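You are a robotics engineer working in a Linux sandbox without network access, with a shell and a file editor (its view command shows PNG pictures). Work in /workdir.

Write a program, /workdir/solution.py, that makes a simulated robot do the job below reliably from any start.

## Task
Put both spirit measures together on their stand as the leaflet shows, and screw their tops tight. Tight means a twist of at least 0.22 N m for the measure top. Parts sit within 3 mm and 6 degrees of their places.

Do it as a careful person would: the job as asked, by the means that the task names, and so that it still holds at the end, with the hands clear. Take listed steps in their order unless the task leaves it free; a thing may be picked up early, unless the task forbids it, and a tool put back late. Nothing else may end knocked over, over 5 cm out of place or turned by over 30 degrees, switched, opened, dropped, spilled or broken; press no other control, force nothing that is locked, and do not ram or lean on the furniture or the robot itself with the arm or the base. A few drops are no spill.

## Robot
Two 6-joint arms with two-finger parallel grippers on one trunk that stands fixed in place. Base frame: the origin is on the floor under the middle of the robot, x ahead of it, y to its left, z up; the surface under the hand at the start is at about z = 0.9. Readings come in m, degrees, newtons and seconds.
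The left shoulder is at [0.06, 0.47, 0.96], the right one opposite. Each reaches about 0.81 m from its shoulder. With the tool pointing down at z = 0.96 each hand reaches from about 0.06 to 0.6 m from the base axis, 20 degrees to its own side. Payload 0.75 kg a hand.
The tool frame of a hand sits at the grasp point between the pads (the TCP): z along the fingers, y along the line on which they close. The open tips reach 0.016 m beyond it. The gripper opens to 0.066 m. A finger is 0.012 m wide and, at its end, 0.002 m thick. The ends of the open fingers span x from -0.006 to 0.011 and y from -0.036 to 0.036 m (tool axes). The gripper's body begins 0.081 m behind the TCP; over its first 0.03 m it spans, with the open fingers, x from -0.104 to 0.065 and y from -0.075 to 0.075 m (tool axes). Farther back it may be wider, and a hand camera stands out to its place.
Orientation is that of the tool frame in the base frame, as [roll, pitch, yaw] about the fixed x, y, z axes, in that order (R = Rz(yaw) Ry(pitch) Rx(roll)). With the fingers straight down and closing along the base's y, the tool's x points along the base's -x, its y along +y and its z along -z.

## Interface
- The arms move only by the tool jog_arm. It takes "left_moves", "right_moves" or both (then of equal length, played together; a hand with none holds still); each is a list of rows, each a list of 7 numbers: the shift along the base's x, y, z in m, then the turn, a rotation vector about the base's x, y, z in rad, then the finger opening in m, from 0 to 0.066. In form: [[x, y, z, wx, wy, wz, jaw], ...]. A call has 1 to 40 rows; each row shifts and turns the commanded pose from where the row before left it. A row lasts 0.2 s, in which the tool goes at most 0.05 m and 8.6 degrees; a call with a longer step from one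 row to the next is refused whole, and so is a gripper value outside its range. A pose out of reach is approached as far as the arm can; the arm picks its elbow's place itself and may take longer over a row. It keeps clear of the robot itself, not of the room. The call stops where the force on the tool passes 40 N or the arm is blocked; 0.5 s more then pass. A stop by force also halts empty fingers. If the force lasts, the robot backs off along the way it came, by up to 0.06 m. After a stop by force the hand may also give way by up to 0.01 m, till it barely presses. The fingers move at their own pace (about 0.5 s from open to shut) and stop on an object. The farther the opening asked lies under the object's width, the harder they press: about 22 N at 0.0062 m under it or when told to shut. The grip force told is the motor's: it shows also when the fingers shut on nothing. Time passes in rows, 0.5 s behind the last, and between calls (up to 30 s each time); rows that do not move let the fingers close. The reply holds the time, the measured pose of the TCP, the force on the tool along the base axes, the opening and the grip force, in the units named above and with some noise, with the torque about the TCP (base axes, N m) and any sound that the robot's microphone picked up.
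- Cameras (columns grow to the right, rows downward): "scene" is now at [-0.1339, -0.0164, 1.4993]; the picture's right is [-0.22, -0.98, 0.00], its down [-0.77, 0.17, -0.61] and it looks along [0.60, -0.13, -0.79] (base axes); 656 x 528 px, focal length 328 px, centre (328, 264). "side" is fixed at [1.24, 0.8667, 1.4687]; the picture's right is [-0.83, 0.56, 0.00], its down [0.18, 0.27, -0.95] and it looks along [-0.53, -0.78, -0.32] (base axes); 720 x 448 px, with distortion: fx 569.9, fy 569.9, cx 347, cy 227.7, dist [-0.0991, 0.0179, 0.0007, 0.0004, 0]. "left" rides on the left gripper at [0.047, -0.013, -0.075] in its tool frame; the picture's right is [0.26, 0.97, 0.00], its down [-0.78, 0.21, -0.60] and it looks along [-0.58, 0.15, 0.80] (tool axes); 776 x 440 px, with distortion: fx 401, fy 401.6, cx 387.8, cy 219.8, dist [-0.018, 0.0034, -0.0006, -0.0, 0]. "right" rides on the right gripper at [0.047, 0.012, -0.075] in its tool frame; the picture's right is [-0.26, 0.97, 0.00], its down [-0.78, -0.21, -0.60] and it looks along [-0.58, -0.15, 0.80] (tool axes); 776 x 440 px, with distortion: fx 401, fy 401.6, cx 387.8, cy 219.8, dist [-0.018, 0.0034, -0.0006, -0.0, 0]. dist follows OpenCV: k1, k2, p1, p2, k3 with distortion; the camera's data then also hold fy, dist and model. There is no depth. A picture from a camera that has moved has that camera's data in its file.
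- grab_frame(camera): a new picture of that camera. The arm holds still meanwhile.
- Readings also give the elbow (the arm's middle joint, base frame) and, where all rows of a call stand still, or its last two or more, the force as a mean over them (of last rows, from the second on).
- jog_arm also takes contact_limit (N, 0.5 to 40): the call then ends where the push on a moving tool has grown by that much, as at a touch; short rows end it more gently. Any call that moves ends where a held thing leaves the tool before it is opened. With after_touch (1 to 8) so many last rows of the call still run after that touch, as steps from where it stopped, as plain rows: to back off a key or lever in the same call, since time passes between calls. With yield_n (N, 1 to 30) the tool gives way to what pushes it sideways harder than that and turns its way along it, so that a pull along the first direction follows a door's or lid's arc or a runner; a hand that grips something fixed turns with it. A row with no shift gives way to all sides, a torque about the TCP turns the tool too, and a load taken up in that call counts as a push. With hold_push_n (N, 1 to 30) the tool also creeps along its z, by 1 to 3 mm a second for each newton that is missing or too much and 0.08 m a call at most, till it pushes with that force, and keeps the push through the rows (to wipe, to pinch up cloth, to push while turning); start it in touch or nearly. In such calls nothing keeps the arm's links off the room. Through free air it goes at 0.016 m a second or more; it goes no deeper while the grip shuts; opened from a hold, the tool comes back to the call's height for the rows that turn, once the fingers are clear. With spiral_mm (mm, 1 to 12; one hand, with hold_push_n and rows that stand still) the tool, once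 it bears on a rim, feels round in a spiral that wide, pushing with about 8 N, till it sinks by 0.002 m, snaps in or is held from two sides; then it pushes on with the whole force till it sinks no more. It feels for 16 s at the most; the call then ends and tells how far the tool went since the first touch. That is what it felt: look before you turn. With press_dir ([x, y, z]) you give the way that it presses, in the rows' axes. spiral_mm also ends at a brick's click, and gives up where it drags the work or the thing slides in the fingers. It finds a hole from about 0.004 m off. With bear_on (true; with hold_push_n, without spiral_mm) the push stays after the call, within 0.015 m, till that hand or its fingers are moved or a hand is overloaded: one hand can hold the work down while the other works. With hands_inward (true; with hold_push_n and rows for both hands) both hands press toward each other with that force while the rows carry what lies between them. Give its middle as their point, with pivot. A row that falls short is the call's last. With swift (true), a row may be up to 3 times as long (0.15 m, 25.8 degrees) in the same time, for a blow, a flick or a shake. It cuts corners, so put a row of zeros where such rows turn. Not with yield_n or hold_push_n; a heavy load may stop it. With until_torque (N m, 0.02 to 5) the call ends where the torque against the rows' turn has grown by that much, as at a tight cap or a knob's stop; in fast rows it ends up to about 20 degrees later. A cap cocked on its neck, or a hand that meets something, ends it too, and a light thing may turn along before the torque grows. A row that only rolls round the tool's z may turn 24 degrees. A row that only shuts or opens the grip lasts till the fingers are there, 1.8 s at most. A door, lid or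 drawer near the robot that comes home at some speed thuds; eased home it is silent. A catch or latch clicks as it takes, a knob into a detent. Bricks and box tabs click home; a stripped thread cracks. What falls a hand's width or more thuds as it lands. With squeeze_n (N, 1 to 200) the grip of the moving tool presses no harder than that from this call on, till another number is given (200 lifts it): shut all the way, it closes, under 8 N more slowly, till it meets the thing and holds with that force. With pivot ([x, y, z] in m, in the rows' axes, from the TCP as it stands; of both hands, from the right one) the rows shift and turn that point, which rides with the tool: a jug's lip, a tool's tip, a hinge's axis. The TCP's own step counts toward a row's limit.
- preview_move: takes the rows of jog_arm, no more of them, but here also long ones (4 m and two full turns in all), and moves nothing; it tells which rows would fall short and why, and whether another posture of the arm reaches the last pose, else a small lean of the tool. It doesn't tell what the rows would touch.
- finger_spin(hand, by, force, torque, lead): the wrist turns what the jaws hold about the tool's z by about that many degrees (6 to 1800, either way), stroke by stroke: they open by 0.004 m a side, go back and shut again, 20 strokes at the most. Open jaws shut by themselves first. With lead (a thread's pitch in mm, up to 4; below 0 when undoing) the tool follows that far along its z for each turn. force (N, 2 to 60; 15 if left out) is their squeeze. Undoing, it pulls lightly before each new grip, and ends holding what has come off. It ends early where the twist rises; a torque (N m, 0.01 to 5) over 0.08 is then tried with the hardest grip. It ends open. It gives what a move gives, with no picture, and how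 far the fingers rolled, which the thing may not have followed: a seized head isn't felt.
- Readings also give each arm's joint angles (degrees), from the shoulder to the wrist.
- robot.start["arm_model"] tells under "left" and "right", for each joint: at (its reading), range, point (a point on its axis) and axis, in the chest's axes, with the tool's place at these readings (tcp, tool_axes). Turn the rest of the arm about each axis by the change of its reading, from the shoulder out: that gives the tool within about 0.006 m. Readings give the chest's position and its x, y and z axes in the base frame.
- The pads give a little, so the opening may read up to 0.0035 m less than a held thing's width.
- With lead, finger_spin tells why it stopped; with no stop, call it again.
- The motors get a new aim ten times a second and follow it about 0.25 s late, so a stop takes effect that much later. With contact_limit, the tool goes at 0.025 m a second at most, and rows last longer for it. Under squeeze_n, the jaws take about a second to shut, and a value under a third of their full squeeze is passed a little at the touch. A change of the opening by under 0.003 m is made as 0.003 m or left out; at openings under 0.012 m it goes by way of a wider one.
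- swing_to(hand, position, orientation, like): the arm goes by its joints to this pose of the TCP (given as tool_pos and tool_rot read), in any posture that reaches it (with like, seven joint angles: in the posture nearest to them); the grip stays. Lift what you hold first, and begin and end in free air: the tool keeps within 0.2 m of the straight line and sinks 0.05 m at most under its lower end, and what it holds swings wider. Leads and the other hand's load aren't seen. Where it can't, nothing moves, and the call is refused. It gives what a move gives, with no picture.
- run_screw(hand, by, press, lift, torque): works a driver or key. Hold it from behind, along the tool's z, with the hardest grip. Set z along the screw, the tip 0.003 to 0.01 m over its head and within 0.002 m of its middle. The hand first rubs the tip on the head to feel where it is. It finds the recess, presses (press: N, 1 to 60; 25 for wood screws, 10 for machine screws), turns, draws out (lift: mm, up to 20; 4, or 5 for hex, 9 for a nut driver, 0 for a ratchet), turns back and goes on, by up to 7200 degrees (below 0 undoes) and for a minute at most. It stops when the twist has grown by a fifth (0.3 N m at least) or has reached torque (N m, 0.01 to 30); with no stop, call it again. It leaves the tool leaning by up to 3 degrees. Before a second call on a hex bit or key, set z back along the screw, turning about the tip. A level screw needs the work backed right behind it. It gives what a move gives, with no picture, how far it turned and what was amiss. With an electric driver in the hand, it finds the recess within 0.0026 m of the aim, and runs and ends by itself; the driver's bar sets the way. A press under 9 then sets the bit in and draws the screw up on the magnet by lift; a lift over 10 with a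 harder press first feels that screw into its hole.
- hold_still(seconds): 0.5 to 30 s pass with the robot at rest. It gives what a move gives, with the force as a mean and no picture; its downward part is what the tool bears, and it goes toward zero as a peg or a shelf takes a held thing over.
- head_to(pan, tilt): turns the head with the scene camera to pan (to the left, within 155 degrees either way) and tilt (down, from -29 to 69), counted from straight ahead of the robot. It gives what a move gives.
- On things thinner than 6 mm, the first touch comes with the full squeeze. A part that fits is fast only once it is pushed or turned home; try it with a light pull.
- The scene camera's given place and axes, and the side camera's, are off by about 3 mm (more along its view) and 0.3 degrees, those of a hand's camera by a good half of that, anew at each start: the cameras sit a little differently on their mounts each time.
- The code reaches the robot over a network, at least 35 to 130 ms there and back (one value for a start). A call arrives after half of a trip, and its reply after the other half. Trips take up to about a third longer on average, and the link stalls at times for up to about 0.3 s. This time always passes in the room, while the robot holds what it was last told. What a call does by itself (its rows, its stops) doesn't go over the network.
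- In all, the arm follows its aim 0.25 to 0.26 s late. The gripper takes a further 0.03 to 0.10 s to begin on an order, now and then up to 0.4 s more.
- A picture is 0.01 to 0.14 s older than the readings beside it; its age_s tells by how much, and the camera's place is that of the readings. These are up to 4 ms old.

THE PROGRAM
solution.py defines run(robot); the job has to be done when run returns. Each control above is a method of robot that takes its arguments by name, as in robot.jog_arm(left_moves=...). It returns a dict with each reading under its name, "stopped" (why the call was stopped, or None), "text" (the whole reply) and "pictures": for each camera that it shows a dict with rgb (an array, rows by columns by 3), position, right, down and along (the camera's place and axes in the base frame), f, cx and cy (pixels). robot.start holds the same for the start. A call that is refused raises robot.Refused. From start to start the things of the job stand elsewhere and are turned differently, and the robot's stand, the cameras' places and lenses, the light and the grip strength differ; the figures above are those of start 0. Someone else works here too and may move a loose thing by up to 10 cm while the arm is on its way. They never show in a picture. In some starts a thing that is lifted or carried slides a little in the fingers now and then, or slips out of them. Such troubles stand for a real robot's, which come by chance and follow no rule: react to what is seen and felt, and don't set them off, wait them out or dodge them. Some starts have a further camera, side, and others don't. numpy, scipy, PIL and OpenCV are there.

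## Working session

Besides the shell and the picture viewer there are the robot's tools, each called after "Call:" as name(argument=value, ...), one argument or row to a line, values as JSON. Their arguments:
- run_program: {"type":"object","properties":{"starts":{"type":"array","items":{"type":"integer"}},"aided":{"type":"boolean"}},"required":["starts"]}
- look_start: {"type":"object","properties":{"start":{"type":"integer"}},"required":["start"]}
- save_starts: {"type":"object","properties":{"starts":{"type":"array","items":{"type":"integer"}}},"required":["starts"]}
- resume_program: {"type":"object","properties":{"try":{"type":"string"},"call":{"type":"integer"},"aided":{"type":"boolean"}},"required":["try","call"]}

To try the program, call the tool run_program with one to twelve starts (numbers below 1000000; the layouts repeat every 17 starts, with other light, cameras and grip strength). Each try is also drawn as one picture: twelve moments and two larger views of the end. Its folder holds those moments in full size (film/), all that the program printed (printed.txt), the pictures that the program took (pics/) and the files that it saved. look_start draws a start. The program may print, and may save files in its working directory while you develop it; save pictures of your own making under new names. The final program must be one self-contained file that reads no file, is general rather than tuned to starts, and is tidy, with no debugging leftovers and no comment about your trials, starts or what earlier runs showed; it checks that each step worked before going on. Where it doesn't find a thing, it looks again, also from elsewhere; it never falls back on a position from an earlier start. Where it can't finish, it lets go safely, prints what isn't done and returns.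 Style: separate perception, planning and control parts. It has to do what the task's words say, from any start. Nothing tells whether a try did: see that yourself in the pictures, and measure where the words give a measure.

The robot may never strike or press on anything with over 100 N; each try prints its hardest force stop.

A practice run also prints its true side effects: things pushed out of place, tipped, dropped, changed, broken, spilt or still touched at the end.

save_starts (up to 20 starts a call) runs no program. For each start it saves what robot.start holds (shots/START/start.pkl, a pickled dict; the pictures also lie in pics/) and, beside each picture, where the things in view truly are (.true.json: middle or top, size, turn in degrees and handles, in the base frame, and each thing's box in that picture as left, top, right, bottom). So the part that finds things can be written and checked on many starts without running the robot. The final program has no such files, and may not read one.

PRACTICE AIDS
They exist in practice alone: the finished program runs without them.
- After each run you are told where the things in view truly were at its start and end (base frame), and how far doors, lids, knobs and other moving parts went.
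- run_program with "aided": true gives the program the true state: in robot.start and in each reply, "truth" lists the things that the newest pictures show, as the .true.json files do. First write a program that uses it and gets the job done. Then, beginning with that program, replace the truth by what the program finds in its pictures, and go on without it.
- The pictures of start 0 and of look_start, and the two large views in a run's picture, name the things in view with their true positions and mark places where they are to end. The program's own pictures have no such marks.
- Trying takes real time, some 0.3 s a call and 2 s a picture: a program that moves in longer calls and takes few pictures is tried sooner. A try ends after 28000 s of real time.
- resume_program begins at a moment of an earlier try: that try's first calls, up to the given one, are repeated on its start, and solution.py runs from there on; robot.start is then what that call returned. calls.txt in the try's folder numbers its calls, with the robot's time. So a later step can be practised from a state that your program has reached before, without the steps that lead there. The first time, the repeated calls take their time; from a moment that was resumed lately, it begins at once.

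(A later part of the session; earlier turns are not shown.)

```bash
cd /workdir; cat src/e_plan.py
```

```text
# ======================================================================================
# Planning
# ======================================================================================

REACH = 0.585                   # from shoulder to wrist, with the elbow still a little bent
SKIM = 0.998                    # height of the TCP at which the fingers clear the loose parts
CRUISE = 1.11                   # the same for the stand
JOINT_LIMITS = np.array([(-100, 100), (-40, 78), (0, 160), (-120, 120), (12, 120), (-165, 165)]) * DEG
TILTS = np.array([0, 10, 20, 30, 35]) * DEG
YAWS = np.array([0, 15, -15, 30, -30, 45, -45, 60, -60, 75, -75, 90, -90, 110, -110]) * DEG
TWISTS = np.array([0, 18, -18, 36, -36]) * DEG     # of the fingers against a bar's wings
SLACK = 3 * MM                  # by how much margins may shrink once a part is in the fingers
TOP_GRIP = 15 * MM              # height of the TCP over the seat of a top that is turned
DRAG_REACH = 0.655              # from the shoulder to a rod by which the stand can be drawn


def stretch_of(hand, tools):
    return length(tools[..., :3, 3] - WRIST_TO_TCP * tools[..., :3, 2] - SHOULDER[hand])


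def elbow_in(hand, joints):
    """Whether the elbow keeps from swinging out to the side of the robot, where a wall may be."""
    behind = 0.3 * np.sin(11.3 * DEG - joints[..., 1]) + 0.03
    return np.maximum(behind, 0) * np.sin(joints[..., 0]) * -np.sign(SHOULDER[hand][1]) < 0.11


def reachable(hand, tools, slack=0.0):
    joints, give = inverse_kinematics(SHOULDER[hand], tools), 15 * max(slack, 0)
    within = ((joints > JOINT_LIMITS[:, 0] - give) & (joints < JOINT_LIMITS[:, 1] + give)).all(-1)
    return (stretch_of(hand, tools) <= REACH + 2 * slack) & within & elbow_in(hand, joints)


def bearing(hand, point):
    return np.arctan2(point[1] - SHOULDER[hand][1], point[0] - SHOULDER[hand][0])


def stance_of(hand, tool):
    """A pose as bearing, distance and height from the shoulder, yaw against the bearing, and tilt."""
    x, y, z = tool[:3, 3]
    yaw, course = np.arctan2(-tool[0, 1], tool[1, 1]), bearing(hand, (x, y))
    tilt = np.arctan2(tool[0, 2] * np.cos(yaw) + tool[1, 2] * np.sin(yaw), -tool[2, 2])
    return np.array([course, length(tool[:2, 3] - SHOULDER[hand][:2]), z, wrap(yaw - course), tilt])


def tool_of(hand, stance):
    course, distance, z, yaw, tilt = stance
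    x, y = SHOULDER[hand][:2] + distance * np.array([np.cos(course), np.sin(course)])
    return pose((x, y, z), pointing(course + yaw, tilt))


def drawn_in(hand, stance):
    """The stance, moved towards the shoulder or away from it as far as is needed to reach it."""
    _, distance, z, yaw, tilt = stance
    rise = z + WRIST_TO_TCP * np.cos(tilt) - SHOULDER[hand][2]
    lean = WRIST_TO_TCP * np.sin(tilt)
    farthest = lean * np.cos(yaw) + np.sqrt((REACH + 0.005) ** 2 - rise ** 2 - (lean * np.sin(yaw)) ** 2)
    stance = np.r_[stance[0], min(distance, farthest), stance[2:]]
    while stance[1] < farthest and not elbow_in(hand, inverse_kinematics(SHOULDER[hand], tool_of(hand, stance))):
        stance[1] += 0.005
    return stance


def arch(hand, start, goal, height):
    """Poses that lead up from the start, across at a height and down to the goal."""
    first, last = stance_of(hand, start), stance_of(hand, goal)
    high = [drawn_in(hand, np.r_[end[:2], max(end[2], height), end[3:]]) for end in (first, last)]
    poses = []
    for a, b in zip([first] + high, high + [last]):
        scale = np.array([0.025 / max(a[1], b[1]), 0.025, 0.02, 7 * DEG, 5 * DEG])
        count = int(np.ceil(length((b - a) / scale) - 0.1))
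        poses += [tool_of(hand, drawn_in(hand, a + (b - a) * min((k + 1) / count, 1)))
                  for k in range(count and count + 1)]
    return poses[:-1] + [goal]


def between(start, end, step=0.02):
    """Poses along the straight line from one pose to another, both included."""
    change = difference(start, end)
    count = int(max(length(change[:3]) / step, length(change[3:]) / (5 * DEG))) + 1
    return [nudged(start, change * k / count) for k in range(count + 1)]


def parking(hand):
    return tool_of(hand, (0, 0.2, 1.15, 0, 0))


def vantage(point, yaw, tilt, height, angle=22 * DEG):
    """The pose, at a given height, from which the camera sees a point at an angle off the fingers' line."""
    rotation = pointing(yaw, tilt)
    lens = rotation @ LENS
    ahead = (height + lens[2] - point[2]) * np.tan(tilt + angle)
    return pose((*(point[:2] - lens[:2] - ahead * np.array([np.cos(yaw), np.sin(yaw)])), height), rotation)


def grasp_of(kind, tilt, twist=0.0):
    """The tool's pose in the frame of a part that it grips."""
    rotation = pointing(twist, tilt)
    pad = PAD * (kind is not TOP, 1, 1)     # a top has to sit on the axis about which the wrist rolls
    height = kind.grip[0] * MM + (kind is not RING) * 3 * MM * np.sin(tilt)
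    return pose(np.array([0, 0, height]) - rotation @ pad, rotation)


def tilts_for(kind):
    return TILTS[:1] if kind is TOP else TILTS


def opening_for(kind):
    return min(kind.width + 0.022, FULL_OPENING)


@dataclass
class Pick:
    hand: str
    thing: Thing
    grasp: np.ndarray           # the tool's pose in the thing's frame
    spin: float                 # turn of that frame about its axis, for round things
    hover: np.ndarray = None    # the tool's pose for a last look at the thing
    cost: float = 0.0

    @property
    def frame(self):
        return self.thing.frame @ pose(rotation=turn(2, self.spin))

    @property
    def style(self):
        """What is the same for all picks that leave the thing sitting in a hand in the same way."""
        return self.hand, self.grasp.round(4).tobytes()


@dataclass
class Mounting:
    spin: float                 # turn of the part against the stand
    release: float              # height of the part at which it is let go
    hover: np.ndarray           # the tool's pose for a last look at part and stand
    cost: float


@dataclass
class Haul:
    places: list                # that the stand goes through
    rod: Rod                    # by which it is moved first
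    shift: np.ndarray           # of that rod

    def sweep(self, margin=0.0):
        """Points that cover the table over which the stand slides."""
        plan = np.stack(np.meshgrid(np.linspace(-1, 1, 15) * (0.095 + margin),
                                    np.linspace(-1, 1, 7) * (0.035 + margin), [0]), -1).reshape(-1, 3)
        return np.vstack([apply(on_table(place), plan)[:, :2] for place in self.places[::-2]])


class Planner:
    """Chooses poses and paths that are within reach and touch nothing."""

    def __init__(self, bench):
        self.bench = bench
        self.unrest = 0         # grows with setbacks, so that other ways are tried
        self.chance = np.random.default_rng(0)

    def strain(self, hand, tool):
        """A cost for poses with the wrist twisted or the arm stretched."""
        return (0.5 * abs(stance_of(hand, tool)[3]) + max(stretch_of(hand, tool) - 0.55, 0) / 0.04
                + 0.3 * self.unrest * self.chance.random())

    def clearance(self, hand, tools, solids, points, load=()):
        """The least distance of the forearm, a load and solids that ride with the tool from points and the room."""
        least = 0.05
        for tool in tools:
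            near = points[length(points - tool[:3, 3]) < 0.33]
            joints = inverse_kinematics(SHOULDER[hand], tool)
            wrist = tool[:3, 3] - WRIST_TO_TCP * tool[:3, 2]
            forearm = (turn(2, joints[0]) @ turn(1, joints[1] + joints[2]))[:, 2]
            beside = near - wrist - np.clip((near - wrist) @ forearm, -FOREARM, 0)[:, None] * forearm
            local = apply(inverse(tool), near)
            gaps = [solid.distance(local) for solid in solids] + [length(beside) - FOREARM_RADIUS]
            if load:
                kind, held = load
                gaps += [solid.distance(apply(inverse(held), local)) for solid in kind.shape]
            body = apply(tool, np.vstack([box.corners for box in GRIPPER_BODY]))
            gaps += [body[:, 2] - TABLE, self.bench.span + 0.012 - np.abs(body[:, 1])]
            least = min(gap.min(initial=least) for gap in gaps)
        return least

    def obstacles(self, *but):
        """Points on all things on the table, leaving out some loose things or rods with their parts."""
        bench = self.bench
        if bench.stand is None:
            return np.zeros((0, 3))
        own = [STAND.shape[0].skin(8 * MM)] + [self.stack_skin(rod) for rod in RODS if rod not in but]
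        points = [apply(bench.stand.frame, np.vstack(own))]
        points += [apply(thing.frame, thing.kind.skin) for thing in bench.loose
                   if thing not in but and not (thing.rod and thing.rod in but)]
        return np.vstack(points + [apply(on_table(place), RAILS) for place in bench.holders])

    def stack_skin(self, rod):
        return np.vstack([skin(rod.shape, 4 * MM)]
                         + [kind.skin + rod.at(rod.seats[kind]) for kind in self.bench.stacks[rod]])

    def route(self, hand, start, goal, opening, load=()):
        """The lowest arch from one pose to another that keeps well clear of everything."""
        solids, points = fingers(opening) + GRIPPER_BODY, self.obstacles()
        ends = [(end, self.clearance(hand, [end], solids, points, load) - 2 * MM) for end in (start, goal)]

        def spare(tool):
            needed = min([0.018] + [room + 0.25 * length((tool - end)[:2, 3]) for end, room in ends])
            return self.clearance(hand, [tool], solids, points, load) - needed

        routes = []
        for height in (0, SKIM + 0.015, 1.06, CRUISE, CRUISE + 0.03):
            poses = arch(hand, start, goal, height)
            spares = [spare(tool) for tool in [start] + poses]
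            for a, b, *room in zip([start] + poses, poses, spares[:], spares[1:]):
                if min(room) < 0.02:
                    spares += map(spare, between(a, b, 0.008)[1:-1])
            if min(spares) >= 0:
                return poses
            routes.append((min(spares), poses))
        return max(routes, key=lambda route: route[0])[1]

    def hover(self, hand, point, radius, yaws, tilt, heights, load=(), angle=22 * DEG):
        """The first pose, over the given yaws and heights, with a free view of what lies within a radius of a point."""
        solids, points = fingers(FULL_OPENING) + GRIPPER_BODY, self.obstacles()
        others = cKDTree(points[length(points[:, :2] - point[:2]) > radius])
        for share, yaw, height in itertools.product((1, 0.5, 0), yaws, heights):
            tool = vantage(point, yaw, share * tilt, height, angle)
            if (reachable(hand, tool) and others.query(np.linspace(point, apply(tool, LENS), 30))[0].min() > 0.012
                    and self.clearance(hand, [tool], solids, points, load) > 0.012):
                return tool
        return None

    def lookouts(self, point, radius, hand=None, heights=(CRUISE,)):
        """Hands and their poses from which a point and its surroundings are seen, from several sides."""
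        hands = sorted(HANDS, key=lambda other: length(point - SHOULDER[other]) - (other == hand))
        for hand, yaw in itertools.product(hands, np.roll(YAWS[[0, 3, 4, 7, 8]], self.unrest)):
            tool = self.hover(hand, point, radius, [bearing(hand, point) + yaw], 20 * DEG, heights, angle=27 * DEG)
            if tool is not None:
                yield hand, tool

    def first_looks(self, hand):
        """Poses from which a hand sees the stand (the first two) and its own side of the table."""
        side, stand = np.sign(SHOULDER[hand][1]), self.bench.stand.place
        looks = [(stand[:2] - back * np.array([np.cos(yaw), np.sin(yaw)]), yaw, tilt) for yaw, back, tilt in
                 ((-50 * DEG * side, 0.13, 15 * DEG), (-5 * DEG * side, 0.12, 10 * DEG))]
        looks += [((stand[0] - back, y * side), 0.0, 15 * DEG)
                  for back, y in ((0.22, 0.17), (0.06, 0.2), (0.06, 0.5), (0.22, 0.5))]
        tools = [pose((*spot, CRUISE), pointing(yaw, tilt)) for spot, yaw, tilt in looks]
        return [tool_of(hand, drawn_in(hand, stance_of(hand, tool))) for tool in tools]

    def picks(self, thing, tilts=TILTS, hands=HANDS):
        """The ways of picking a thing up, the easiest first."""
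        kind, frame = thing.kind, thing.frame
        points, options = self.obstacles(thing), []
        points = points[points[:, 2] > frame[2, 3] + MM]
        solids = fingers(opening_for(kind)) + GRIPPER_BODY
        for hand, tilt in itertools.product(hands, tilts):
            if kind.period:
                turns = itertools.product((0, np.pi), TWISTS)
            elif thing.on_rails:
                along = min(self.bench.holders, key=thing.distance)[2] - heading(frame)
                turns = [(along, 0.0), (along + np.pi, 0.0)]    # the fingers close in between the rails
            else:
                turns = [(bearing(hand, frame[:3, 3]) + offset - heading(frame), 0.0) for offset in YAWS]
            for spin, twist in turns:
                pick = Pick(hand, thing, grasp_of(kind, tilt, twist), spin)
                tool = pick.frame @ pick.grasp
                tools = np.array(between(tool, raised(tool, max(kind.height + LEAD_IN, thing.lift)), 0.03))
                if reachable(hand, tools).all():
                    pick.cost = self.strain(hand, tool) + abs(tilt - 12 * DEG)
                    options.append((pick, tools, heading(pick.frame) + twist, tilt))
        for pick, tools, yaw, tilt in sorted(options, key=lambda option: option[0].cost):
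            if self.clearance(pick.hand, tools, solids, points) > 0.006:
                middle = apply(frame, (0, 0, kind.height / 2))
                yaws = np.r_[yaw, bearing(pick.hand, middle) + YAWS[[0, 3, 4, 7, 8]]]
                radius = 0.035 if thing.on_rails or thing.rod else kind.radius + 2 * MM
                pick.hover = self.hover(pick.hand, middle, radius, yaws, tilt, (SKIM, 1.05, CRUISE))
                if pick.hover is not None:
                    yield pick

    def can_pick(self, thing, hands=HANDS):
        return next(self.picks(thing, hands=hands), None) is not None

    def over_rod(self, rod, height, spin):
        """The frame of a part that is centred on a rod."""
        return self.bench.stand.frame @ pose(rod.at(height), turn(2, spin))

    def on_top(self, hand, rod, yaw):
        """The tool's pose for turning the top on a rod, with the whole rim between the pads."""
        point = apply(self.bench.stand.frame, rod.at(rod.seats[TOP] + TOP_GRIP))
        return pose(point, pointing(bearing(hand, point) + yaw))

    def on_ring(self, hand, rod, frame):
        """The tool's pose with the fingertips at the top of the spigot, one on the high side of a tilted ring."""
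        point = apply(self.bench.stand.frame, rod.at(SPIGOT_TOP))
        course, (x, y) = bearing(hand, point), self.bench.stand.frame[:2, :2] @ frame[:2, 2]
        return pose(point, pointing(course + wrap(np.arctan2(-x, y) - course, np.pi))) @ pose(-TIPS)

    def mounting(self, hand, kind, held, rod, slack=0.0):
        """The easiest way of lowering a held part onto a rod, or None."""
        stand, grasp, best = self.bench.stand.frame, inverse(held), None
        others, own = self.obstacles(rod), apply(stand, self.stack_skin(rod))
        others = others[others[:, 2] > TABLE + 0.023]
        solids = fingers(kind.width + 0.012) + GRIPPER_BODY
        facing = bearing(hand, apply(stand, rod.at(0))) - heading(stand) - np.arctan2(-grasp[0, 1], grasp[1, 1])
        lowest, highest = {SPRING: (0, 10 * MM), RING: (4 * MM, 8 * MM)}.get(kind, (0, 7 * MM))
        for spin in (0.0, np.pi) if kind.period else facing + YAWS:
            high = self.over_rod(rod, rod.summit(kind) + LEAD_IN, spin) @ grasp
            cost = self.strain(hand, high)
            if best and cost > best.cost or not reachable(hand, high, slack):
                continue
            for release in rod.seats[kind] + np.arange(lowest, highest + slack, 3 * MM):
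                low = self.over_rod(rod, release, spin) @ grasp
                if self.clearance(hand, [low], GRIPPER_BODY, own) > 2 * MM:
                    break
            else:
                continue
            cost += (release - rod.seats[kind]) / 0.02
            tools = np.array(between(low, high, 0.03))
            if best and cost > best.cost or not reachable(hand, tools, slack).all():
                continue
            if self.clearance(hand, tools, solids, others) > 0.007 - slack:
                course, _, height, yaw, tilt = stance_of(hand, high)
                hover = self.hover(hand, apply(stand, rod.at(0.022)), 0.16, (course + yaw, course), tilt,
                                   (height, height + 0.03), (kind, held))
                best = best if hover is None else Mounting(spin, release, hover, cost)
        return best

    def mounting_as_held(self, hand, kind, held, rod):
        return self.mounting(hand, kind, held, rod) or self.mounting(hand, kind, held, rod, SLACK)

    def mounters(self, kind, rod):
        """The hands that could put a part of this kind on a rod."""
        grasps = [grasp_of(kind, tilt, twist) for tilt in tilts_for(kind) for twist in TWISTS[:5 if kind.period else 1]]
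        return [hand for hand in HANDS if any(self.mounting(hand, kind, inverse(grasp), rod) for grasp in grasps)]

    def direct(self, thing, rod):
        """The easiest pick from which a thing can go straight onto its rod, or None."""
        mountings, best, lowest = {}, None, np.inf
        for pick in self.picks(thing, tilts_for(thing.kind)):
            if pick.cost > lowest:
                break
            if pick.style not in mountings:
                mountings[pick.style] = self.mounting(pick.hand, thing.kind, inverse(pick.grasp), rod)
            mounting = mountings[pick.style]
            if mounting and pick.cost + mounting.cost < lowest:
                best, lowest = pick, pick.cost + mounting.cost
        return best

    def spots(self, thing, hand, avoid):
        """Bare places with room for a thing, well spread; those that are roomy and near a hand first."""
        bench, spots = self.bench, []
        taken = np.vstack([self.obstacles(thing)[:, :2], *avoid])
        room = cKDTree(taken).query(bench.bare)[0] - thing.kind.width / 2
        inland = cKDTree(bench.unknown).query(bench.bare)[0] - thing.kind.radius
        fits = (room > 0.022) & (inland > 0.005)
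        far = np.maximum(length(bench.bare - SHOULDER[hand][:2]), 0.42)
        cost = (3 * far + length(bench.bare - thing.place[:2]) - 5 * np.minimum(room, 0.05)
                - 6 * np.minimum(inland, 0.025) + 0.25 * (length(bench.bare - self.meeting_place()) < 0.09))
        for spot in bench.bare[fits][np.argsort(cost[fits])]:
            if all(length(spot - other) > 0.025 for other in spots):
                spots.append(spot)
        return spots

    def meeting_place(self):
        """The point of the table that both hands reach best."""
        inland = self.bench.bare[cKDTree(self.bench.unknown).query(self.bench.bare)[0] > 0.035]
        return inland[np.max([length(inland - SHOULDER[hand][:2]) for hand in HANDS], 0).argmin()]

    def can_set_down(self, hand, kind, held, frame, points, slack=0.0):
        tool, solids = frame @ inverse(held), fingers(kind.width + 0.014) + GRIPPER_BODY
        tools = np.array(between(tool, raised(tool, 0.06), 0.03))
        return (reachable(hand, tools, slack).all()
                and self.clearance(hand, tools, solids, points, (kind, held)) > 0.01 - slack)

    def settings_down(self, hand, kind, held, spot, points):
        """The frames in which a held part can be set down on a spot, the easiest first."""
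        grasp = inverse(held)
        for spin in bearing(hand, spot) - np.arctan2(-grasp[0, 1], grasp[1, 1]) + YAWS[[0, 3, 4, 7, 8]]:
            if self.can_set_down(hand, kind, held, on_table((*spot, spin)), points):
                yield on_table((*spot, spin))

    def setting_down(self, hand, kind, held, wanted=None):
        """The wanted frame if a held part can be set down in it, or else some other one, or None."""
        points = self.obstacles()
        if wanted is not None and self.can_set_down(hand, kind, held, wanted, points, SLACK):
            return wanted
        thing = Thing(kind, self.bench.stand.place if wanted is None else place_of(wanted), UPRIGHT)
        return next((frame for spot in self.spots(thing, hand, ())
                     for frame in self.settings_down(hand, kind, held, spot, points)), None)

    def ferry(self, thing, hand, useful, avoid=()):
        """A pick, and a frame towards a hand in which the thing is of use; None if there are none."""
        picks, points, kind = {}, self.obstacles(thing), thing.kind
        for pick in self.picks(thing):
            picks.setdefault(pick.style, pick)

        def moves(spot):
            return ((pick, frame) for pick in picks.values()
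                    for frame in self.settings_down(pick.hand, kind, inverse(pick.grasp), spot, points))

        options = (move for spot in self.spots(thing, hand, avoid)
                   for move in itertools.islice(moves(spot), 5 if kind.period else 1))
        for pick, frame in itertools.islice(options, 100 if kind.period else 30):
            with self.bench.supposing(thing, place_of(frame)):
                if useful(thing):
                    return pick, frame
        return None

    def search_points(self, near, views):
        """Points of the table to be searched: first those near some places that the views have not covered."""
        bench = self.bench
        depths = [thing.place[0] for thing in bench.loose + [bench.stand]]
        xs = np.arange(max(np.mean(depths) - 0.18, 0.2), np.mean(depths) + 0.26, 0.03)
        ys = np.arange(-bench.span - 0.12, bench.span + 0.12, 0.03)
        points = np.stack(np.meshgrid(xs, ys, [TABLE]), -1).reshape(-1, 3)
        points = points[STAND.shape[0].distance(apply(inverse(bench.stand.frame), points)) > 0.01]
        covered = np.any([bench.covers(view, points) for view in views], 0)
        return points[np.argsort(cKDTree(near).query(points[:, :2])[0] + 0.15 * covered)]

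    def far_rod(self, hand):
        return max(RODS, key=lambda rod: length(apply(self.bench.stand.frame, rod.at(0)) - SHOULDER[hand]))

    def main_hand(self):
        """The hand on whose side most of the parts lie."""
        return HANDS[int(np.mean([thing.place[1] for thing in self.bench.loose] or [0]) < 0)]

    def within_reach(self, hand, place, margin=0.0):
        """Whether a hand could screw the tops onto a stand at this place."""
        tips = apply(on_table(place), [rod.at(rod.tip + LEAD_IN) for rod in RODS])
        tools = pose(tips, turn(2, bearing(hand, place))) @ grasp_of(TOP, 0.0)
        return reachable(hand, tools, -margin / 2).all()

    def in_the_way(self, haul):
        swept = cKDTree(haul.sweep())
        return [thing for thing in self.bench.loose if not thing.rod
                and swept.query(apply(thing.frame, thing.kind.skin)[:, :2])[0].min() < 0.02]

    def haul(self, hand):
        """The easiest way of sliding the stand into a hand's reach, or None.

        The near rod is drawn along a straight line. While the hand cannot get at that rod,
        the stand is first pushed lengthwise by its far one.
        """
        bench, options, shoulder = self.bench, [], SHOULDER[hand][:2]
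        far = self.far_rod(hand)
        near = next(rod for rod in RODS if rod is not far)
        back, front = (apply(bench.stand.frame, rod.at(0))[:2] for rod in (far, near))
        pushes = np.arange(30)[:, None] * 0.01 * (front - back) / length(front - back)
        push = pushes[np.argmax(length(front + pushes - shoulder) < DRAG_REACH)]
        way_in, unknown = trail(bench.stand.place, far, push), cKDTree(bench.unknown)
        for course in bearing(hand, front + push) + np.pi + np.arange(-80, 81, 4) * DEG:
            step = 0.01 * np.array([np.cos(course), np.sin(course)])
            places = trail(way_in[-1], near, 40 * step)
            steps = next((k for k, place in enumerate(places) if self.within_reach(hand, place, 0.015)), None)
            if steps:
                first = (far, push * (1 + 0.01 / length(push))) if push.any() else (near, steps * step)
                haul = Haul(way_in + places[1:steps + 1], *first)
                swept = haul.sweep()
                strays = (unknown.query(swept)[0] < 0.008).sum() / 3
                strays += sum((length(swept - place[:2]) < 0.055).sum() for place in bench.holders)
                swing = abs(wrap(haul.places[-1][2] - np.pi / 2, np.pi))
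                options.append((strays + len(self.in_the_way(haul)) + 2 * swing + 0.15 * steps, haul))
        return min(options, key=lambda option: option[0])[1] if options else None

    def pull(self, rod, shift):
        """How to draw a rod along, or some of the way: the hand, its way in to the grip, and the shift."""
        bench, options = self.bench, []
        here, tilt = apply(bench.stand.frame, rod.at(0)), TILTS[-1]
        grasp = shifted(grasp_of(STAND, tilt), (0, 0, 10 * MM) if bench.stacks[rod] else (4 * MM, 0, 0))
        course = np.arctan2(shift[1], shift[0])
        for share, hand, offset in itertools.product((1, 0.5), HANDS, YAWS[:13]):
            move, yaw = np.r_[shift, 0] * share * min(1, 0.12 / length(shift)), bearing(hand, here) + offset
            tool = pose(here, turn(2, yaw)) @ grasp
            back = shifted(tool, -0.05 * turn(2, yaw)[:, 0])
            way_in = [raised(back, 0.05), back] + between(back, tool)
            way_out = between(tool, shifted(tool, move)) + [shifted(step, move) for step in way_in]
            if reachable(hand, np.array(way_in + way_out)).all():
                slippery = abs(np.cos(course - yaw))        # along the fingers, the rod is held by friction alone
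                options.append((self.strain(hand, tool) + 1.5 * slippery - 2 * share, hand, way_in, way_out, move))
        solids = fingers(0.03) + GRIPPER_BODY
        own, others, loose = apply(bench.stand.frame, self.stack_skin(rod)), self.obstacles(rod), self.obstacles(*RODS)
        for _, hand, way_in, way_out, move in sorted(options, key=lambda option: option[0]):
            if (self.clearance(hand, way_in, solids, others) > 0.004
                    and self.clearance(hand, way_in, GRIPPER_BODY, own) > 0.006
                    and self.clearance(hand, way_out, solids, loose) > 0.006):
                return hand, way_in, move
        return None
```

```bash
cd /workdir; cat src/d_world.py src/d_world2.py
```

```text
def on_table(place):
    place = np.asarray(place, float)
    return pose(place * (1, 1, 0) + (0, 0, TABLE), turn(2, place[..., 2]))


def place_of(frame):
    return np.r_[frame[:2, 3], heading(frame)]


def trail(place, rod, shift):
    """The places that the stand goes through when one rod is drawn along: it swings round like a trailer."""
    point, yaw, places = apply(on_table(place), rod.at(0))[:2], place[2], [place]
    count = int(np.ceil(length(shift) / 0.01))
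    for _ in range(count):
        point = point + shift / count
        yaw += np.sign(rod.offset) * (shift / count) @ turn(2, yaw)[:2, 1] / 0.147
        places.append(np.r_[point - rod.offset * turn(2, yaw)[:2, 0], yaw])
    return places


def told_pose(reply, hand):
    rotation = Rotation.from_euler("xyz", reply[hand + "_tool_rot"], degrees=True)
    return pose(reply[hand + "_tool_pos"], rotation.as_matrix())


@dataclass(eq=False)
class Thing:
    """Something that stands on the table."""
    kind: Kind
    place: np.ndarray           # x, y and heading
    rest: np.ndarray            # its frame as seen from that place
    rod: Rod = None             # the rod on which it has got stuck, if any

    @property
    def oriented(self):
        """Whether its heading shows."""
        return bool(self.kind.period) or abs(self.rest[2, 2]) < 0.99

    @property
    def on_rails(self):
        return self.rest is ON_RAILS

    @property
    def lift(self):
        """How far it has to be raised to be free; a ring is left round its rod, or it would spring out."""
        if self.rod is None:
            return 0.035
        return (SPIGOT_TOP if self.kind is RING else self.rod.summit(self.kind)) + LEAD_IN - self.rest[2, 3]

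    def distance(self, point):
        return length(self.place[:2] - point[:2])

    @property
    def frame(self):
        return on_table(self.place) @ self.rest


@dataclass
class Sighting:
    hand: str
    joints: np.ndarray
    thing: Thing                # None for the hand's own fingers
    frame: np.ndarray
    evidence: np.ndarray


class Rig:
    """Learns how the arms truly stand from what their cameras see.

    Each arm has 15 unknowns: six joint offsets, the shift of its shoulder, and the nudge of its
    camera on the hand. They are solved for together with the places of all things sighted.
    """

    SPREAD = np.r_[[0.02, 0.007, 0.007, 0.05, 0.025, 0.03], [4 * MM] * 3, [2 * MM] * 3, [0.004] * 3]
    FLOOR = np.diag(np.r_[[0.15 * MM] * 3, [0.002] * 3] ** 2)

    def __init__(self, start):
        self.mount = {hand: inverse(told_pose(start, hand)) @ View(start["pictures"][hand]).told
                      for hand in HANDS}
        self.errors = {hand: np.zeros(15) for hand in HANDS}
        self.sightings = []

    def true_tool(self, hand, joints):
        errors = self.errors[hand]
        return forward_kinematics(SHOULDER[hand] + errors[6:9], joints + errors[:6])

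    def joints_for(self, hand, tool):
        errors = self.errors[hand]
        return inverse_kinematics(SHOULDER[hand] + errors[6:9], tool) - errors[:6]

    def camera_on_hand(self, hand):
        return nudged(self.mount[hand], self.errors[hand][9:])

    def joints_of(self, view):
        return inverse_kinematics(SHOULDER[view.hand], view.told @ inverse(self.mount[view.hand]))

    def camera(self, view):
        if view.hand is None:
            return view.told
        return self.true_tool(view.hand, self.joints_of(view)) @ self.camera_on_hand(view.hand)

    def record(self, view, thing, fit):
        root = fit.evidence[:, :6]
        damping = np.linalg.cholesky(np.eye(6) + root @ self.FLOOR @ root.T)
        self.sightings.append(Sighting(view.hand, self.joints_of(view), thing, fit.frame,
                                       np.linalg.solve(damping, fit.evidence)))

    def forget(self, thing):
        self.sightings = [s for s in self.sightings if s.thing is not thing]

    def _misfit(self, errors, places):
        """For each sighting, with its own row of unknowns: six residuals in standard deviations."""
        seen = self.sightings
        shoulders = np.array([SHOULDER[s.hand] for s in seen]) + errors[:, 6:9]
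        tools = forward_kinematics(shoulders, np.array([s.joints for s in seen]) + errors[:, :6])
        cameras = tools @ nudged(np.array([self.mount[s.hand] for s in seen]), errors[:, 9:])
        frames = on_table(places) @ np.array([s.thing.rest if s.thing else np.eye(4) for s in seen])
        frames = np.where(np.array([s.thing is None for s in seen])[:, None, None], tools, frames)
        steps = difference(np.array([s.frame for s in seen]), inverse(cameras) @ frames)
        evidence = np.array([s.evidence for s in seen])
        return np.einsum("nij,nj->ni", evidence[..., :6], steps) - evidence[..., 6]

    def adjust(self, rounds=4):
        """Robust least squares over all sightings; returns how badly each of them fits."""
        things = list(dict.fromkeys(s.thing for s in self.sightings))
        values = np.concatenate([self.errors[hand] for hand in HANDS]
                                + [thing.place if thing else np.zeros(3) for thing in things])
        columns = np.array([np.r_[15 * HANDS.index(s.hand) + np.arange(15),
                                  30 + 3 * things.index(s.thing) + np.arange(3)] for s in self.sightings])
        freedom = [(0.1, 0.1, 0.2 if thing and thing.oriented else 1e-6) for thing in things]
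        stiffness = np.concatenate([self.SPREAD, self.SPREAD] + freedom) ** -2.0
        for tolerance in np.geomspace(3.0 ** (rounds - 2), 3, rounds):
            own = values[columns]
            misfit = self._misfit(own[:, :15], own[:, 15:])
            slopes = np.zeros((len(own), 6, len(values)))
            for k, probe in enumerate(np.eye(18) * 1e-6):
                changed = self._misfit(own[:, :15] + probe[:15], own[:, 15:] + probe[15:])
                slopes[np.arange(len(own)), :, columns[:, k]] = (changed - misfit) / 1e-6
            weights = 1 / np.sqrt(1 + (length(misfit) / tolerance) ** 2)
            slopes = (slopes * weights[:, None, None]).reshape(-1, len(values))
            pull = slopes.T @ (misfit * weights[:, None]).ravel()
            pull[:30] += stiffness[:30] * values[:30]
            values = values - np.linalg.solve(slopes.T @ slopes + np.diag(stiffness), pull)
        self.errors = dict(zip(HANDS, values[:30].reshape(2, 15)))
        for thing, place in zip(things, values[30:].reshape(-1, 3)):
            if thing:
                thing.place = place
        return length(self._misfit(values[columns][:, :15], values[columns][:, 15:]))


class Bench:
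    """What is known about the table: the stand, the parts on its rods, and the loose parts."""

    def __init__(self, rig):
        self.rig = rig
        self.stand = None
        self.loose = []
        self.stacks = {rod: [] for rod in RODS}
        self.holders = []       # places of the rails on which the seal rings are laid out
        self.bare = None        # points where the table may be used
        self.unknown = None     # points where it may not
        self.span = 0.605       # how far to either side the room is known to be free

    @contextmanager
    def supposing(self, thing, place):
        """Lets a thing stand upright at another place for a while."""
        before = thing.place, thing.rest
        thing.place, thing.rest = place, UPRIGHT
        try:
            yield
        finally:
            thing.place, thing.rest = before

    def seen_from(self, view, frame):
        return inverse(self.rig.camera(view)) @ frame

    def assembly(self):
        """The shape of the stand with the parts on its rods, but for the clear ones."""
        return STAND.shape + [solid for rod in RODS for kind in self.stacks[rod] if kind is not rod.chamber
                              for solid in moved(kind.shape, rod.at(rod.seats[kind]))]

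    def behind_stand(self, view):
        """The view, with the stand and its parts counted among what blocks it."""
        return view.behind(self.assembly(), self.seen_from(view, self.stand.frame))

    def behind_others(self, view, thing):
        """The view, with the stand and the neighbours of a thing counted among what blocks it."""
        view = self.behind_stand(view)
        for other in self.loose:
            if other is not thing and other.distance(thing.place) < 0.12:
                view = view.behind(other.kind.envelope, self.seen_from(view, other.frame))
        return view

    def of_kind(self, kind):
        return [thing for thing in self.loose if thing.kind is kind]

    def missing(self, kind):
        return kind.count - len(self.of_kind(kind)) - sum(kind in stack for stack in self.stacks.values())

    # ---- the stand

    def find_stand(self, view):
        """Searches the table for the stand; one that was known keeps facing the same way."""
        finds = search_table(view, self.rig.camera(view), STAND, UPRIGHT, (0.2, -0.4), (0.75, 0.4), keep=3)
        if not finds or finds[0][0] < (0.45 if self.stand else 0.7):
            return False
        place = finds[0][1].place
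        if self.stand:
            place[2] = self.stand.place[2] + wrap(place[2] - self.stand.place[2], np.pi)
        if not (self.stand and any(self.unmoved(found.place) for merit, found in finds if merit > finds[0][0] - 0.1)):
            self.stand = Thing(STAND, place, UPRIGHT)
        return True

    def unmoved(self, place):
        """Whether a rough place of the stand agrees with the known one."""
        return self.stand.distance(place) < 0.012 and abs(wrap(place[2] - self.stand.place[2], np.pi)) < 6 * DEG

    def stand_seen_by(self, *hands):
        return any(sighting.hand in hands and sighting.thing is self.stand for sighting in self.rig.sightings)

    def learn_fingers(self, view):
        """Sights the hand's own fingers, which tells how the camera sits on it."""
        frame = inverse(self.rig.camera_on_hand(view.hand))
        fit = locate(view.unblocked(), [FingerTips(view.opening)], frame, doubt_of(frame, 2 * MM, 0.004))
        if fit.support > 0.7:
            self.rig.record(view, None, fit)
            self.rig.adjust()

    def learn_arm(self, view):
        """Sights the stand with an arm whose errors may still be large."""
        frame = self.seen_from(view, self.stand.frame)
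        swing = np.vstack([np.cross(np.eye(3), frame[:3, 3] + (0, 0, 0.08)).T, np.eye(3)])
        known = any(s.hand == view.hand and s.thing for s in self.rig.sightings)
        doubt = swing @ swing.T * (0.02 if known else 0.035) ** 2 + doubt_of(frame, 0.005, 0.003, 0.02)
        fit = locate(view, STAND.shape, frame, doubt, trials=12000)
        if fit.support > 0.6:
            self.rig.record(view, self.stand, fit)
            self.rig.adjust(6)
        return fit.support > 0.6

    def face_stand(self, views):
        """Settles which of the rods is the tall one; tells whether the stand had to be turned round."""
        tip = [Tube(SHORT_ROD.tip / MM + 3, TALL_ROD.tip / MM, 3)]
        lead = 0
        for view in views:
            for side in (1, -1):
                frame = self.seen_from(view, self.stand.frame @ pose((side * TALL_ROD.offset, 0, 0)))
                fit = fit_shape(view, tip, frame, doubt_of(frame, 0.5 * MM, 0.005), (4, 3, 2))
                lead += side * (fit.support - 0.4) * (fit.share > 0.6)
        self.stand.place[2] += np.pi * (lead < 0)
        return lead < 0

    def fit_stand(self, view, shift, spin):
        frame = self.seen_from(view, self.stand.frame)
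        doubt = doubt_of(frame, (shift, shift, 0.7 * MM), 0.2 * DEG, spin)
        return locate(view, self.assembly(), frame, doubt, trials=int(400 * shift / MM), starts=2 + (shift > 3 * MM))

    def rods_moved(self, view, fit):
        """By how much a fit has the rods away from where they were thought to be."""
        rods = [rod.at(0.1) for rod in RODS]
        return length((apply(self.rig.camera(view) @ fit.frame, rods) - apply(self.stand.frame, rods))[:, :2]).max()

    def track_stand(self, view):
        """Sights the stand near its known place; tells whether it is there."""
        fit = self.fit_stand(view, 1.5 * MM, 0.7 * DEG)
        if fit.support < 0.6:
            fit = max(fit, self.fit_stand(view, 10 * MM, 7 * DEG), key=lambda fit: fit.support)
        if fit.support < 0.5 or fit.share < 0.4:
            return False
        if self.rods_moved(view, fit) > 1.5 * MM:
            self.stand = Thing(STAND, place_of(self.rig.camera(view) @ fit.frame), UPRIGHT)
        self.rig.record(view, self.stand, fit)
        self.rig.adjust(3)
        return True

    def stand_in_place(self, view):
        """Whether a picture that shows only some of the stand agrees with its known place."""
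        fit = self.fit_stand(view, 1.5 * MM, 0.7 * DEG)
        return fit.share < 0.1 or fit.support > 0.3 and self.rods_moved(view, fit) < 6 * MM

    def dragged(self, rod, shift):
        self.stand = Thing(STAND, trail(self.stand.place, rod, shift)[-1], UPRIGHT)

    def sight_mounted(self, view, kind, rod):
        """Fits a part on its rod, seated or not: its merit, and its frame as seen from its seat."""
        seat = self.seen_from(view, self.stand.frame @ pose(rod.at(rod.seats[kind])))
        view, spin = self.behind_stand(view), 6 * DEG if kind.period else 0.01 * DEG

        def merit(fit):
            """The rim of the valve body looks much like a ring, but it is not red."""
            tint = tint_of(view, kind, fit.frame)
            if fit.share < 0.3 or kind is RING and (tint is None or tint[1] < 0.3):
                return 0.0
            return fit.support / kind.contrast

        doubt = doubt_of(seat, (0.7 * MM, 0.7 * MM, 2 * MM), 1.5 * DEG, spin)
        fit = locate(view, kind.shape, seat, doubt, 800, 2)
        shift, tilt = ((2.5, 2.5, 1.2), 10 * DEG) if kind is RING else ((1.5, 1.5, 4), 3 * DEG)
        doubt = doubt_of(seat, np.multiply(shift, MM), tilt, 3 * spin)
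        other = max((locate(view, kind.shape, seat @ frame, doubt, 2000, 2) for frame in rod.mishaps(kind)), key=merit)
        if merit(other) > merit(fit) + 0.08 / kind.contrast:
            fit = other
        return merit(fit), inverse(seat) @ fit.frame

    def note_stuck(self, kind, rod, frame):
        """Counts a part that is on its rod, but not on its seat, among the loose ones."""
        frame = self.stand.frame @ pose(rod.at(rod.seats[kind])) @ frame
        place, level = place_of(frame), frame[2, 2] > np.cos(6 * DEG)
        rest = pose((0, 0, frame[2, 3] - TABLE)) if level else inverse(on_table(place)) @ frame
        self.loose.append(Thing(kind, place, rest, rod))

    # ---- parts in the hand

    def sight_held(self, view, kind, held):
        """A held part's frame in the tool's axes as the picture has it."""
        camera = self.rig.camera_on_hand(view.hand)
        frame, axes = inverse(camera) @ held, inverse(camera)
        shape = kind.gripped if kind.squashed(view.opening) else kind.shape
        fits = []
        for shift, lean, tilt in ((0.7 * MM, 0.4 * DEG, 1.2 * DEG), (3 * MM, 1.5 * DEG, 6 * DEG)):
            doubt = doubt_of(axes, (shift, 0.3 * MM, shift), (lean, tilt), 0.4 * DEG)
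            doubt += doubt_of(frame, 0, 0, 2 * tilt * bool(kind.period))
            fits.append(locate(view, shape, frame, doubt, trials=1500, starts=2))
        steady, slid = fits
        if slid.support > steady.support + (0.2 if kind in (SPRING, RING) else 0.08):     # coils and bends mislead
            return camera @ slid.frame
        return held if kind is SPRING else camera @ steady.frame

    # ---- loose parts

    def sight(self, view, thing, spread=3 * MM):
        """Fits a loose thing near its known place; returns the merit and the fit."""
        spin = 4 * DEG if thing.oriented else 0.01 * DEG
        doubt = doubt_of(self.seen_from(view, pose()), (spread, spread, 1.5 * MM), 0.5 * DEG, spin)
        fit = locate(view, thing.kind.shape, self.seen_from(view, thing.frame), doubt, trials=500, starts=1)
        return merit_of(view, thing, fit), fit

    def seen_in_place(self, view, thing):
        """The fit of a thing whose outline shows at its known place, better than a lookalike's; or None."""
        view = self.behind_others(view, thing)
        rivals = [Thing(kind, thing.place, thing.rest) for kind in lookalikes(thing.kind)]
        fit, *others = [self.sight(view, guess)[1] for guess in [thing] + rivals]
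        needed = max([0.6] + [other.support / rival.kind.contrast - 0.15 for rival, other in zip(rivals, others)])
        return fit if fit.support > needed * thing.kind.contrast and fit.share > 0.3 else None

    def confirm(self, view, thing):
        """Sights a thing from close by; if it is not there, it is struck off."""
        fit = self.seen_in_place(view, thing)
        if fit is None:
            self.loose.remove(thing)
            return False
        place = place_of(self.rig.camera(view) @ fit.frame @ inverse(thing.rest))
        if thing.rod:
            thing.place = place
            return True
        if thing.distance(place) > 2 * MM:
            self.rig.forget(thing)
        self.rig.record(view, thing, fit)
        self.rig.adjust(3)
        return True

    def review(self, view, point):
        """Looks for parts that have been moved into the surroundings of a point; tells whether there are any."""
        camera, free, changed = self.rig.camera(view), self.behind_stand(view), False
        for thing in [thing for thing in self.loose if thing.distance(point) < 0.2 and not thing.rod]:
            low = np.maximum(point[:2] - 0.1, thing.place[:2] - 0.11)
            high = np.minimum(point[:2] + 0.1, thing.place[:2] + 0.11)
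            for merit, found in search_table(free, camera, thing.kind, thing.rest, low, high, keep=3):
                strange = all(other.distance(found.place) > 0.015 for other in self.loose)
                if merit > 0.8 and strange and not self.seen_in_place(view, thing):
                    self.rig.forget(thing)
                    thing.place, changed = found.place, True
        return changed

    def discover(self, views, low, high, needed=0.8):
        """Adds the missing parts that the views agree on; returns those that they leave in doubt."""
        views = [self.behind_stand(view) for view in views]
        finds = [find for view in views for kind in PARTS if self.missing(kind) for rest in rests_of(kind)
                 for find in search_table(view, self.rig.camera(view), kind, rest, low, high) if find[0] > 0.55]
        looks = {}
        for _, thing in sorted(finds, key=lambda find: -find[0]):
            if not any(other.kind is thing.kind and other.rest is thing.rest and other.distance(thing.place) < 0.012
                       for other in looks):
                looks[thing] = []
        for view, thing in itertools.product(views, looks):
            frame = self.seen_from(view, thing.frame)
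            if length(frame[:3, 3]) < 0.55 and view.shows(apply(frame, thing.kind.skin)).mean() > 0.5:
                looks[thing].append((view, *self.sight(view, thing)))
        ranked = sorted(looks, key=lambda thing: -rating(looks[thing]))
        for thing in ranked:
            if rating(looks[thing]) > needed and self.lacks(thing):
                self.loose.append(thing)
                for view, merit, fit in looks[thing]:
                    if merit > 0.7:
                        self.rig.record(view, thing, fit)
        self.rig.adjust(5)
        self.span = max([self.span] + [abs(thing.place[1]) + 0.065 for thing in self.loose])
        self._note_holders()
        return [thing for thing in ranked if rating(looks[thing]) > 0.5 and self.lacks(thing)]

    def lacks(self, thing):
        """Whether such a part is missing, and its place is not taken."""
        room = min(thing.kind.radius, 0.02) - 0.005
        return self.missing(thing.kind) and all(other.distance(thing.place) > min(other.kind.radius, 0.02) + room
                                                for other in self.loose)

    def _note_holders(self):
        rings = [thing.place[:2] for thing in self.loose if thing.on_rails]
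        along = self.holders[0][2] if self.holders else np.pi / 2
        if len(rings) == 2:
            self.holders, along = [], np.arctan2(*(rings[0] - rings[1])[::-1])
        self.holders += [np.r_[ring, along] for ring in rings
                         if all(length(ring - place[:2]) > 0.01 for place in self.holders)]

    def covers(self, view, points):
        """Which of some points of the table the view shows well enough to find a part there."""
        into, view = inverse(self.rig.camera(view)), self.behind_stand(view)
        corners = np.array([(1, 1, 0), (1, -1, 1), (-1, -1, 0), (-1, 1, 1)]) * 0.018
        return np.all([view.shows(apply(into, points + corner)) for corner in corners]
                      + [length(apply(into, points)) < 0.42], 0)

    def chart(self, views):
        """Marks out the bare table among the parts."""
        known = np.vstack([apply(thing.frame, thing.kind.skin)[:, :2] for thing in self.loose + [self.stand]])
        grid = np.stack(np.meshgrid(np.arange(10, 85), np.arange(-85, 86)), -1).reshape(-1, 2) * 0.01
        middles = [thing.place[:2] for thing in self.loose] + list(apply(self.stand.frame, STAND.skin)[:, :2])
        sides = ConvexHull(middles).equations
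        among = (grid @ sides[:, :2].T + sides[:, 2]).max(1) < 0.022
        plain = cKDTree(known).query(grid)[0] < 0.02
        for view in views:
            points = apply(inverse(self.rig.camera(view)), np.c_[grid, np.full(len(grid), TABLE)])
            tints = view.tints_at(points)
            plain |= view.shows(points) & (points[:, 2] > 0.05) & (tints[:, 0] > -0.5) & (length(tints[:, 1:]) < 0.06)
        self.bare, self.unknown = grid[among & plain], grid[~(among & plain)]


def seated(kind, frame):
    """Whether a part's frame, as seen from its seat, is low, level and straight enough."""
    askew = abs(wrap(heading(frame), kind.period)) if kind.period else 0
    high_side = frame[2, 3] + length(frame[:2, 2]) * kind.girth / 2
    return frame[2, 3] < 2.5 * MM and high_side < 3.5 * MM and askew < 4 * DEG


def rating(looks):
    """The mean merit of some looks at a thing, the near and free ones counting most."""
    merits = [merit for _, merit, _ in looks] + [0.4]
    return np.average(merits, weights=[fit.share * 0.3 / length(fit.frame[:3, 3]) for _, _, fit in looks] + [0.25])


def lookalikes(kind):
    return [other for other in PARTS if other is not kind and not other.period
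            and length(np.subtract(other.colour, kind.colour) / kind.spread) < 3]


def rests_of(kind):
    return [ON_RAILS, UPRIGHT] if kind is RING else [UPRIGHT]
```

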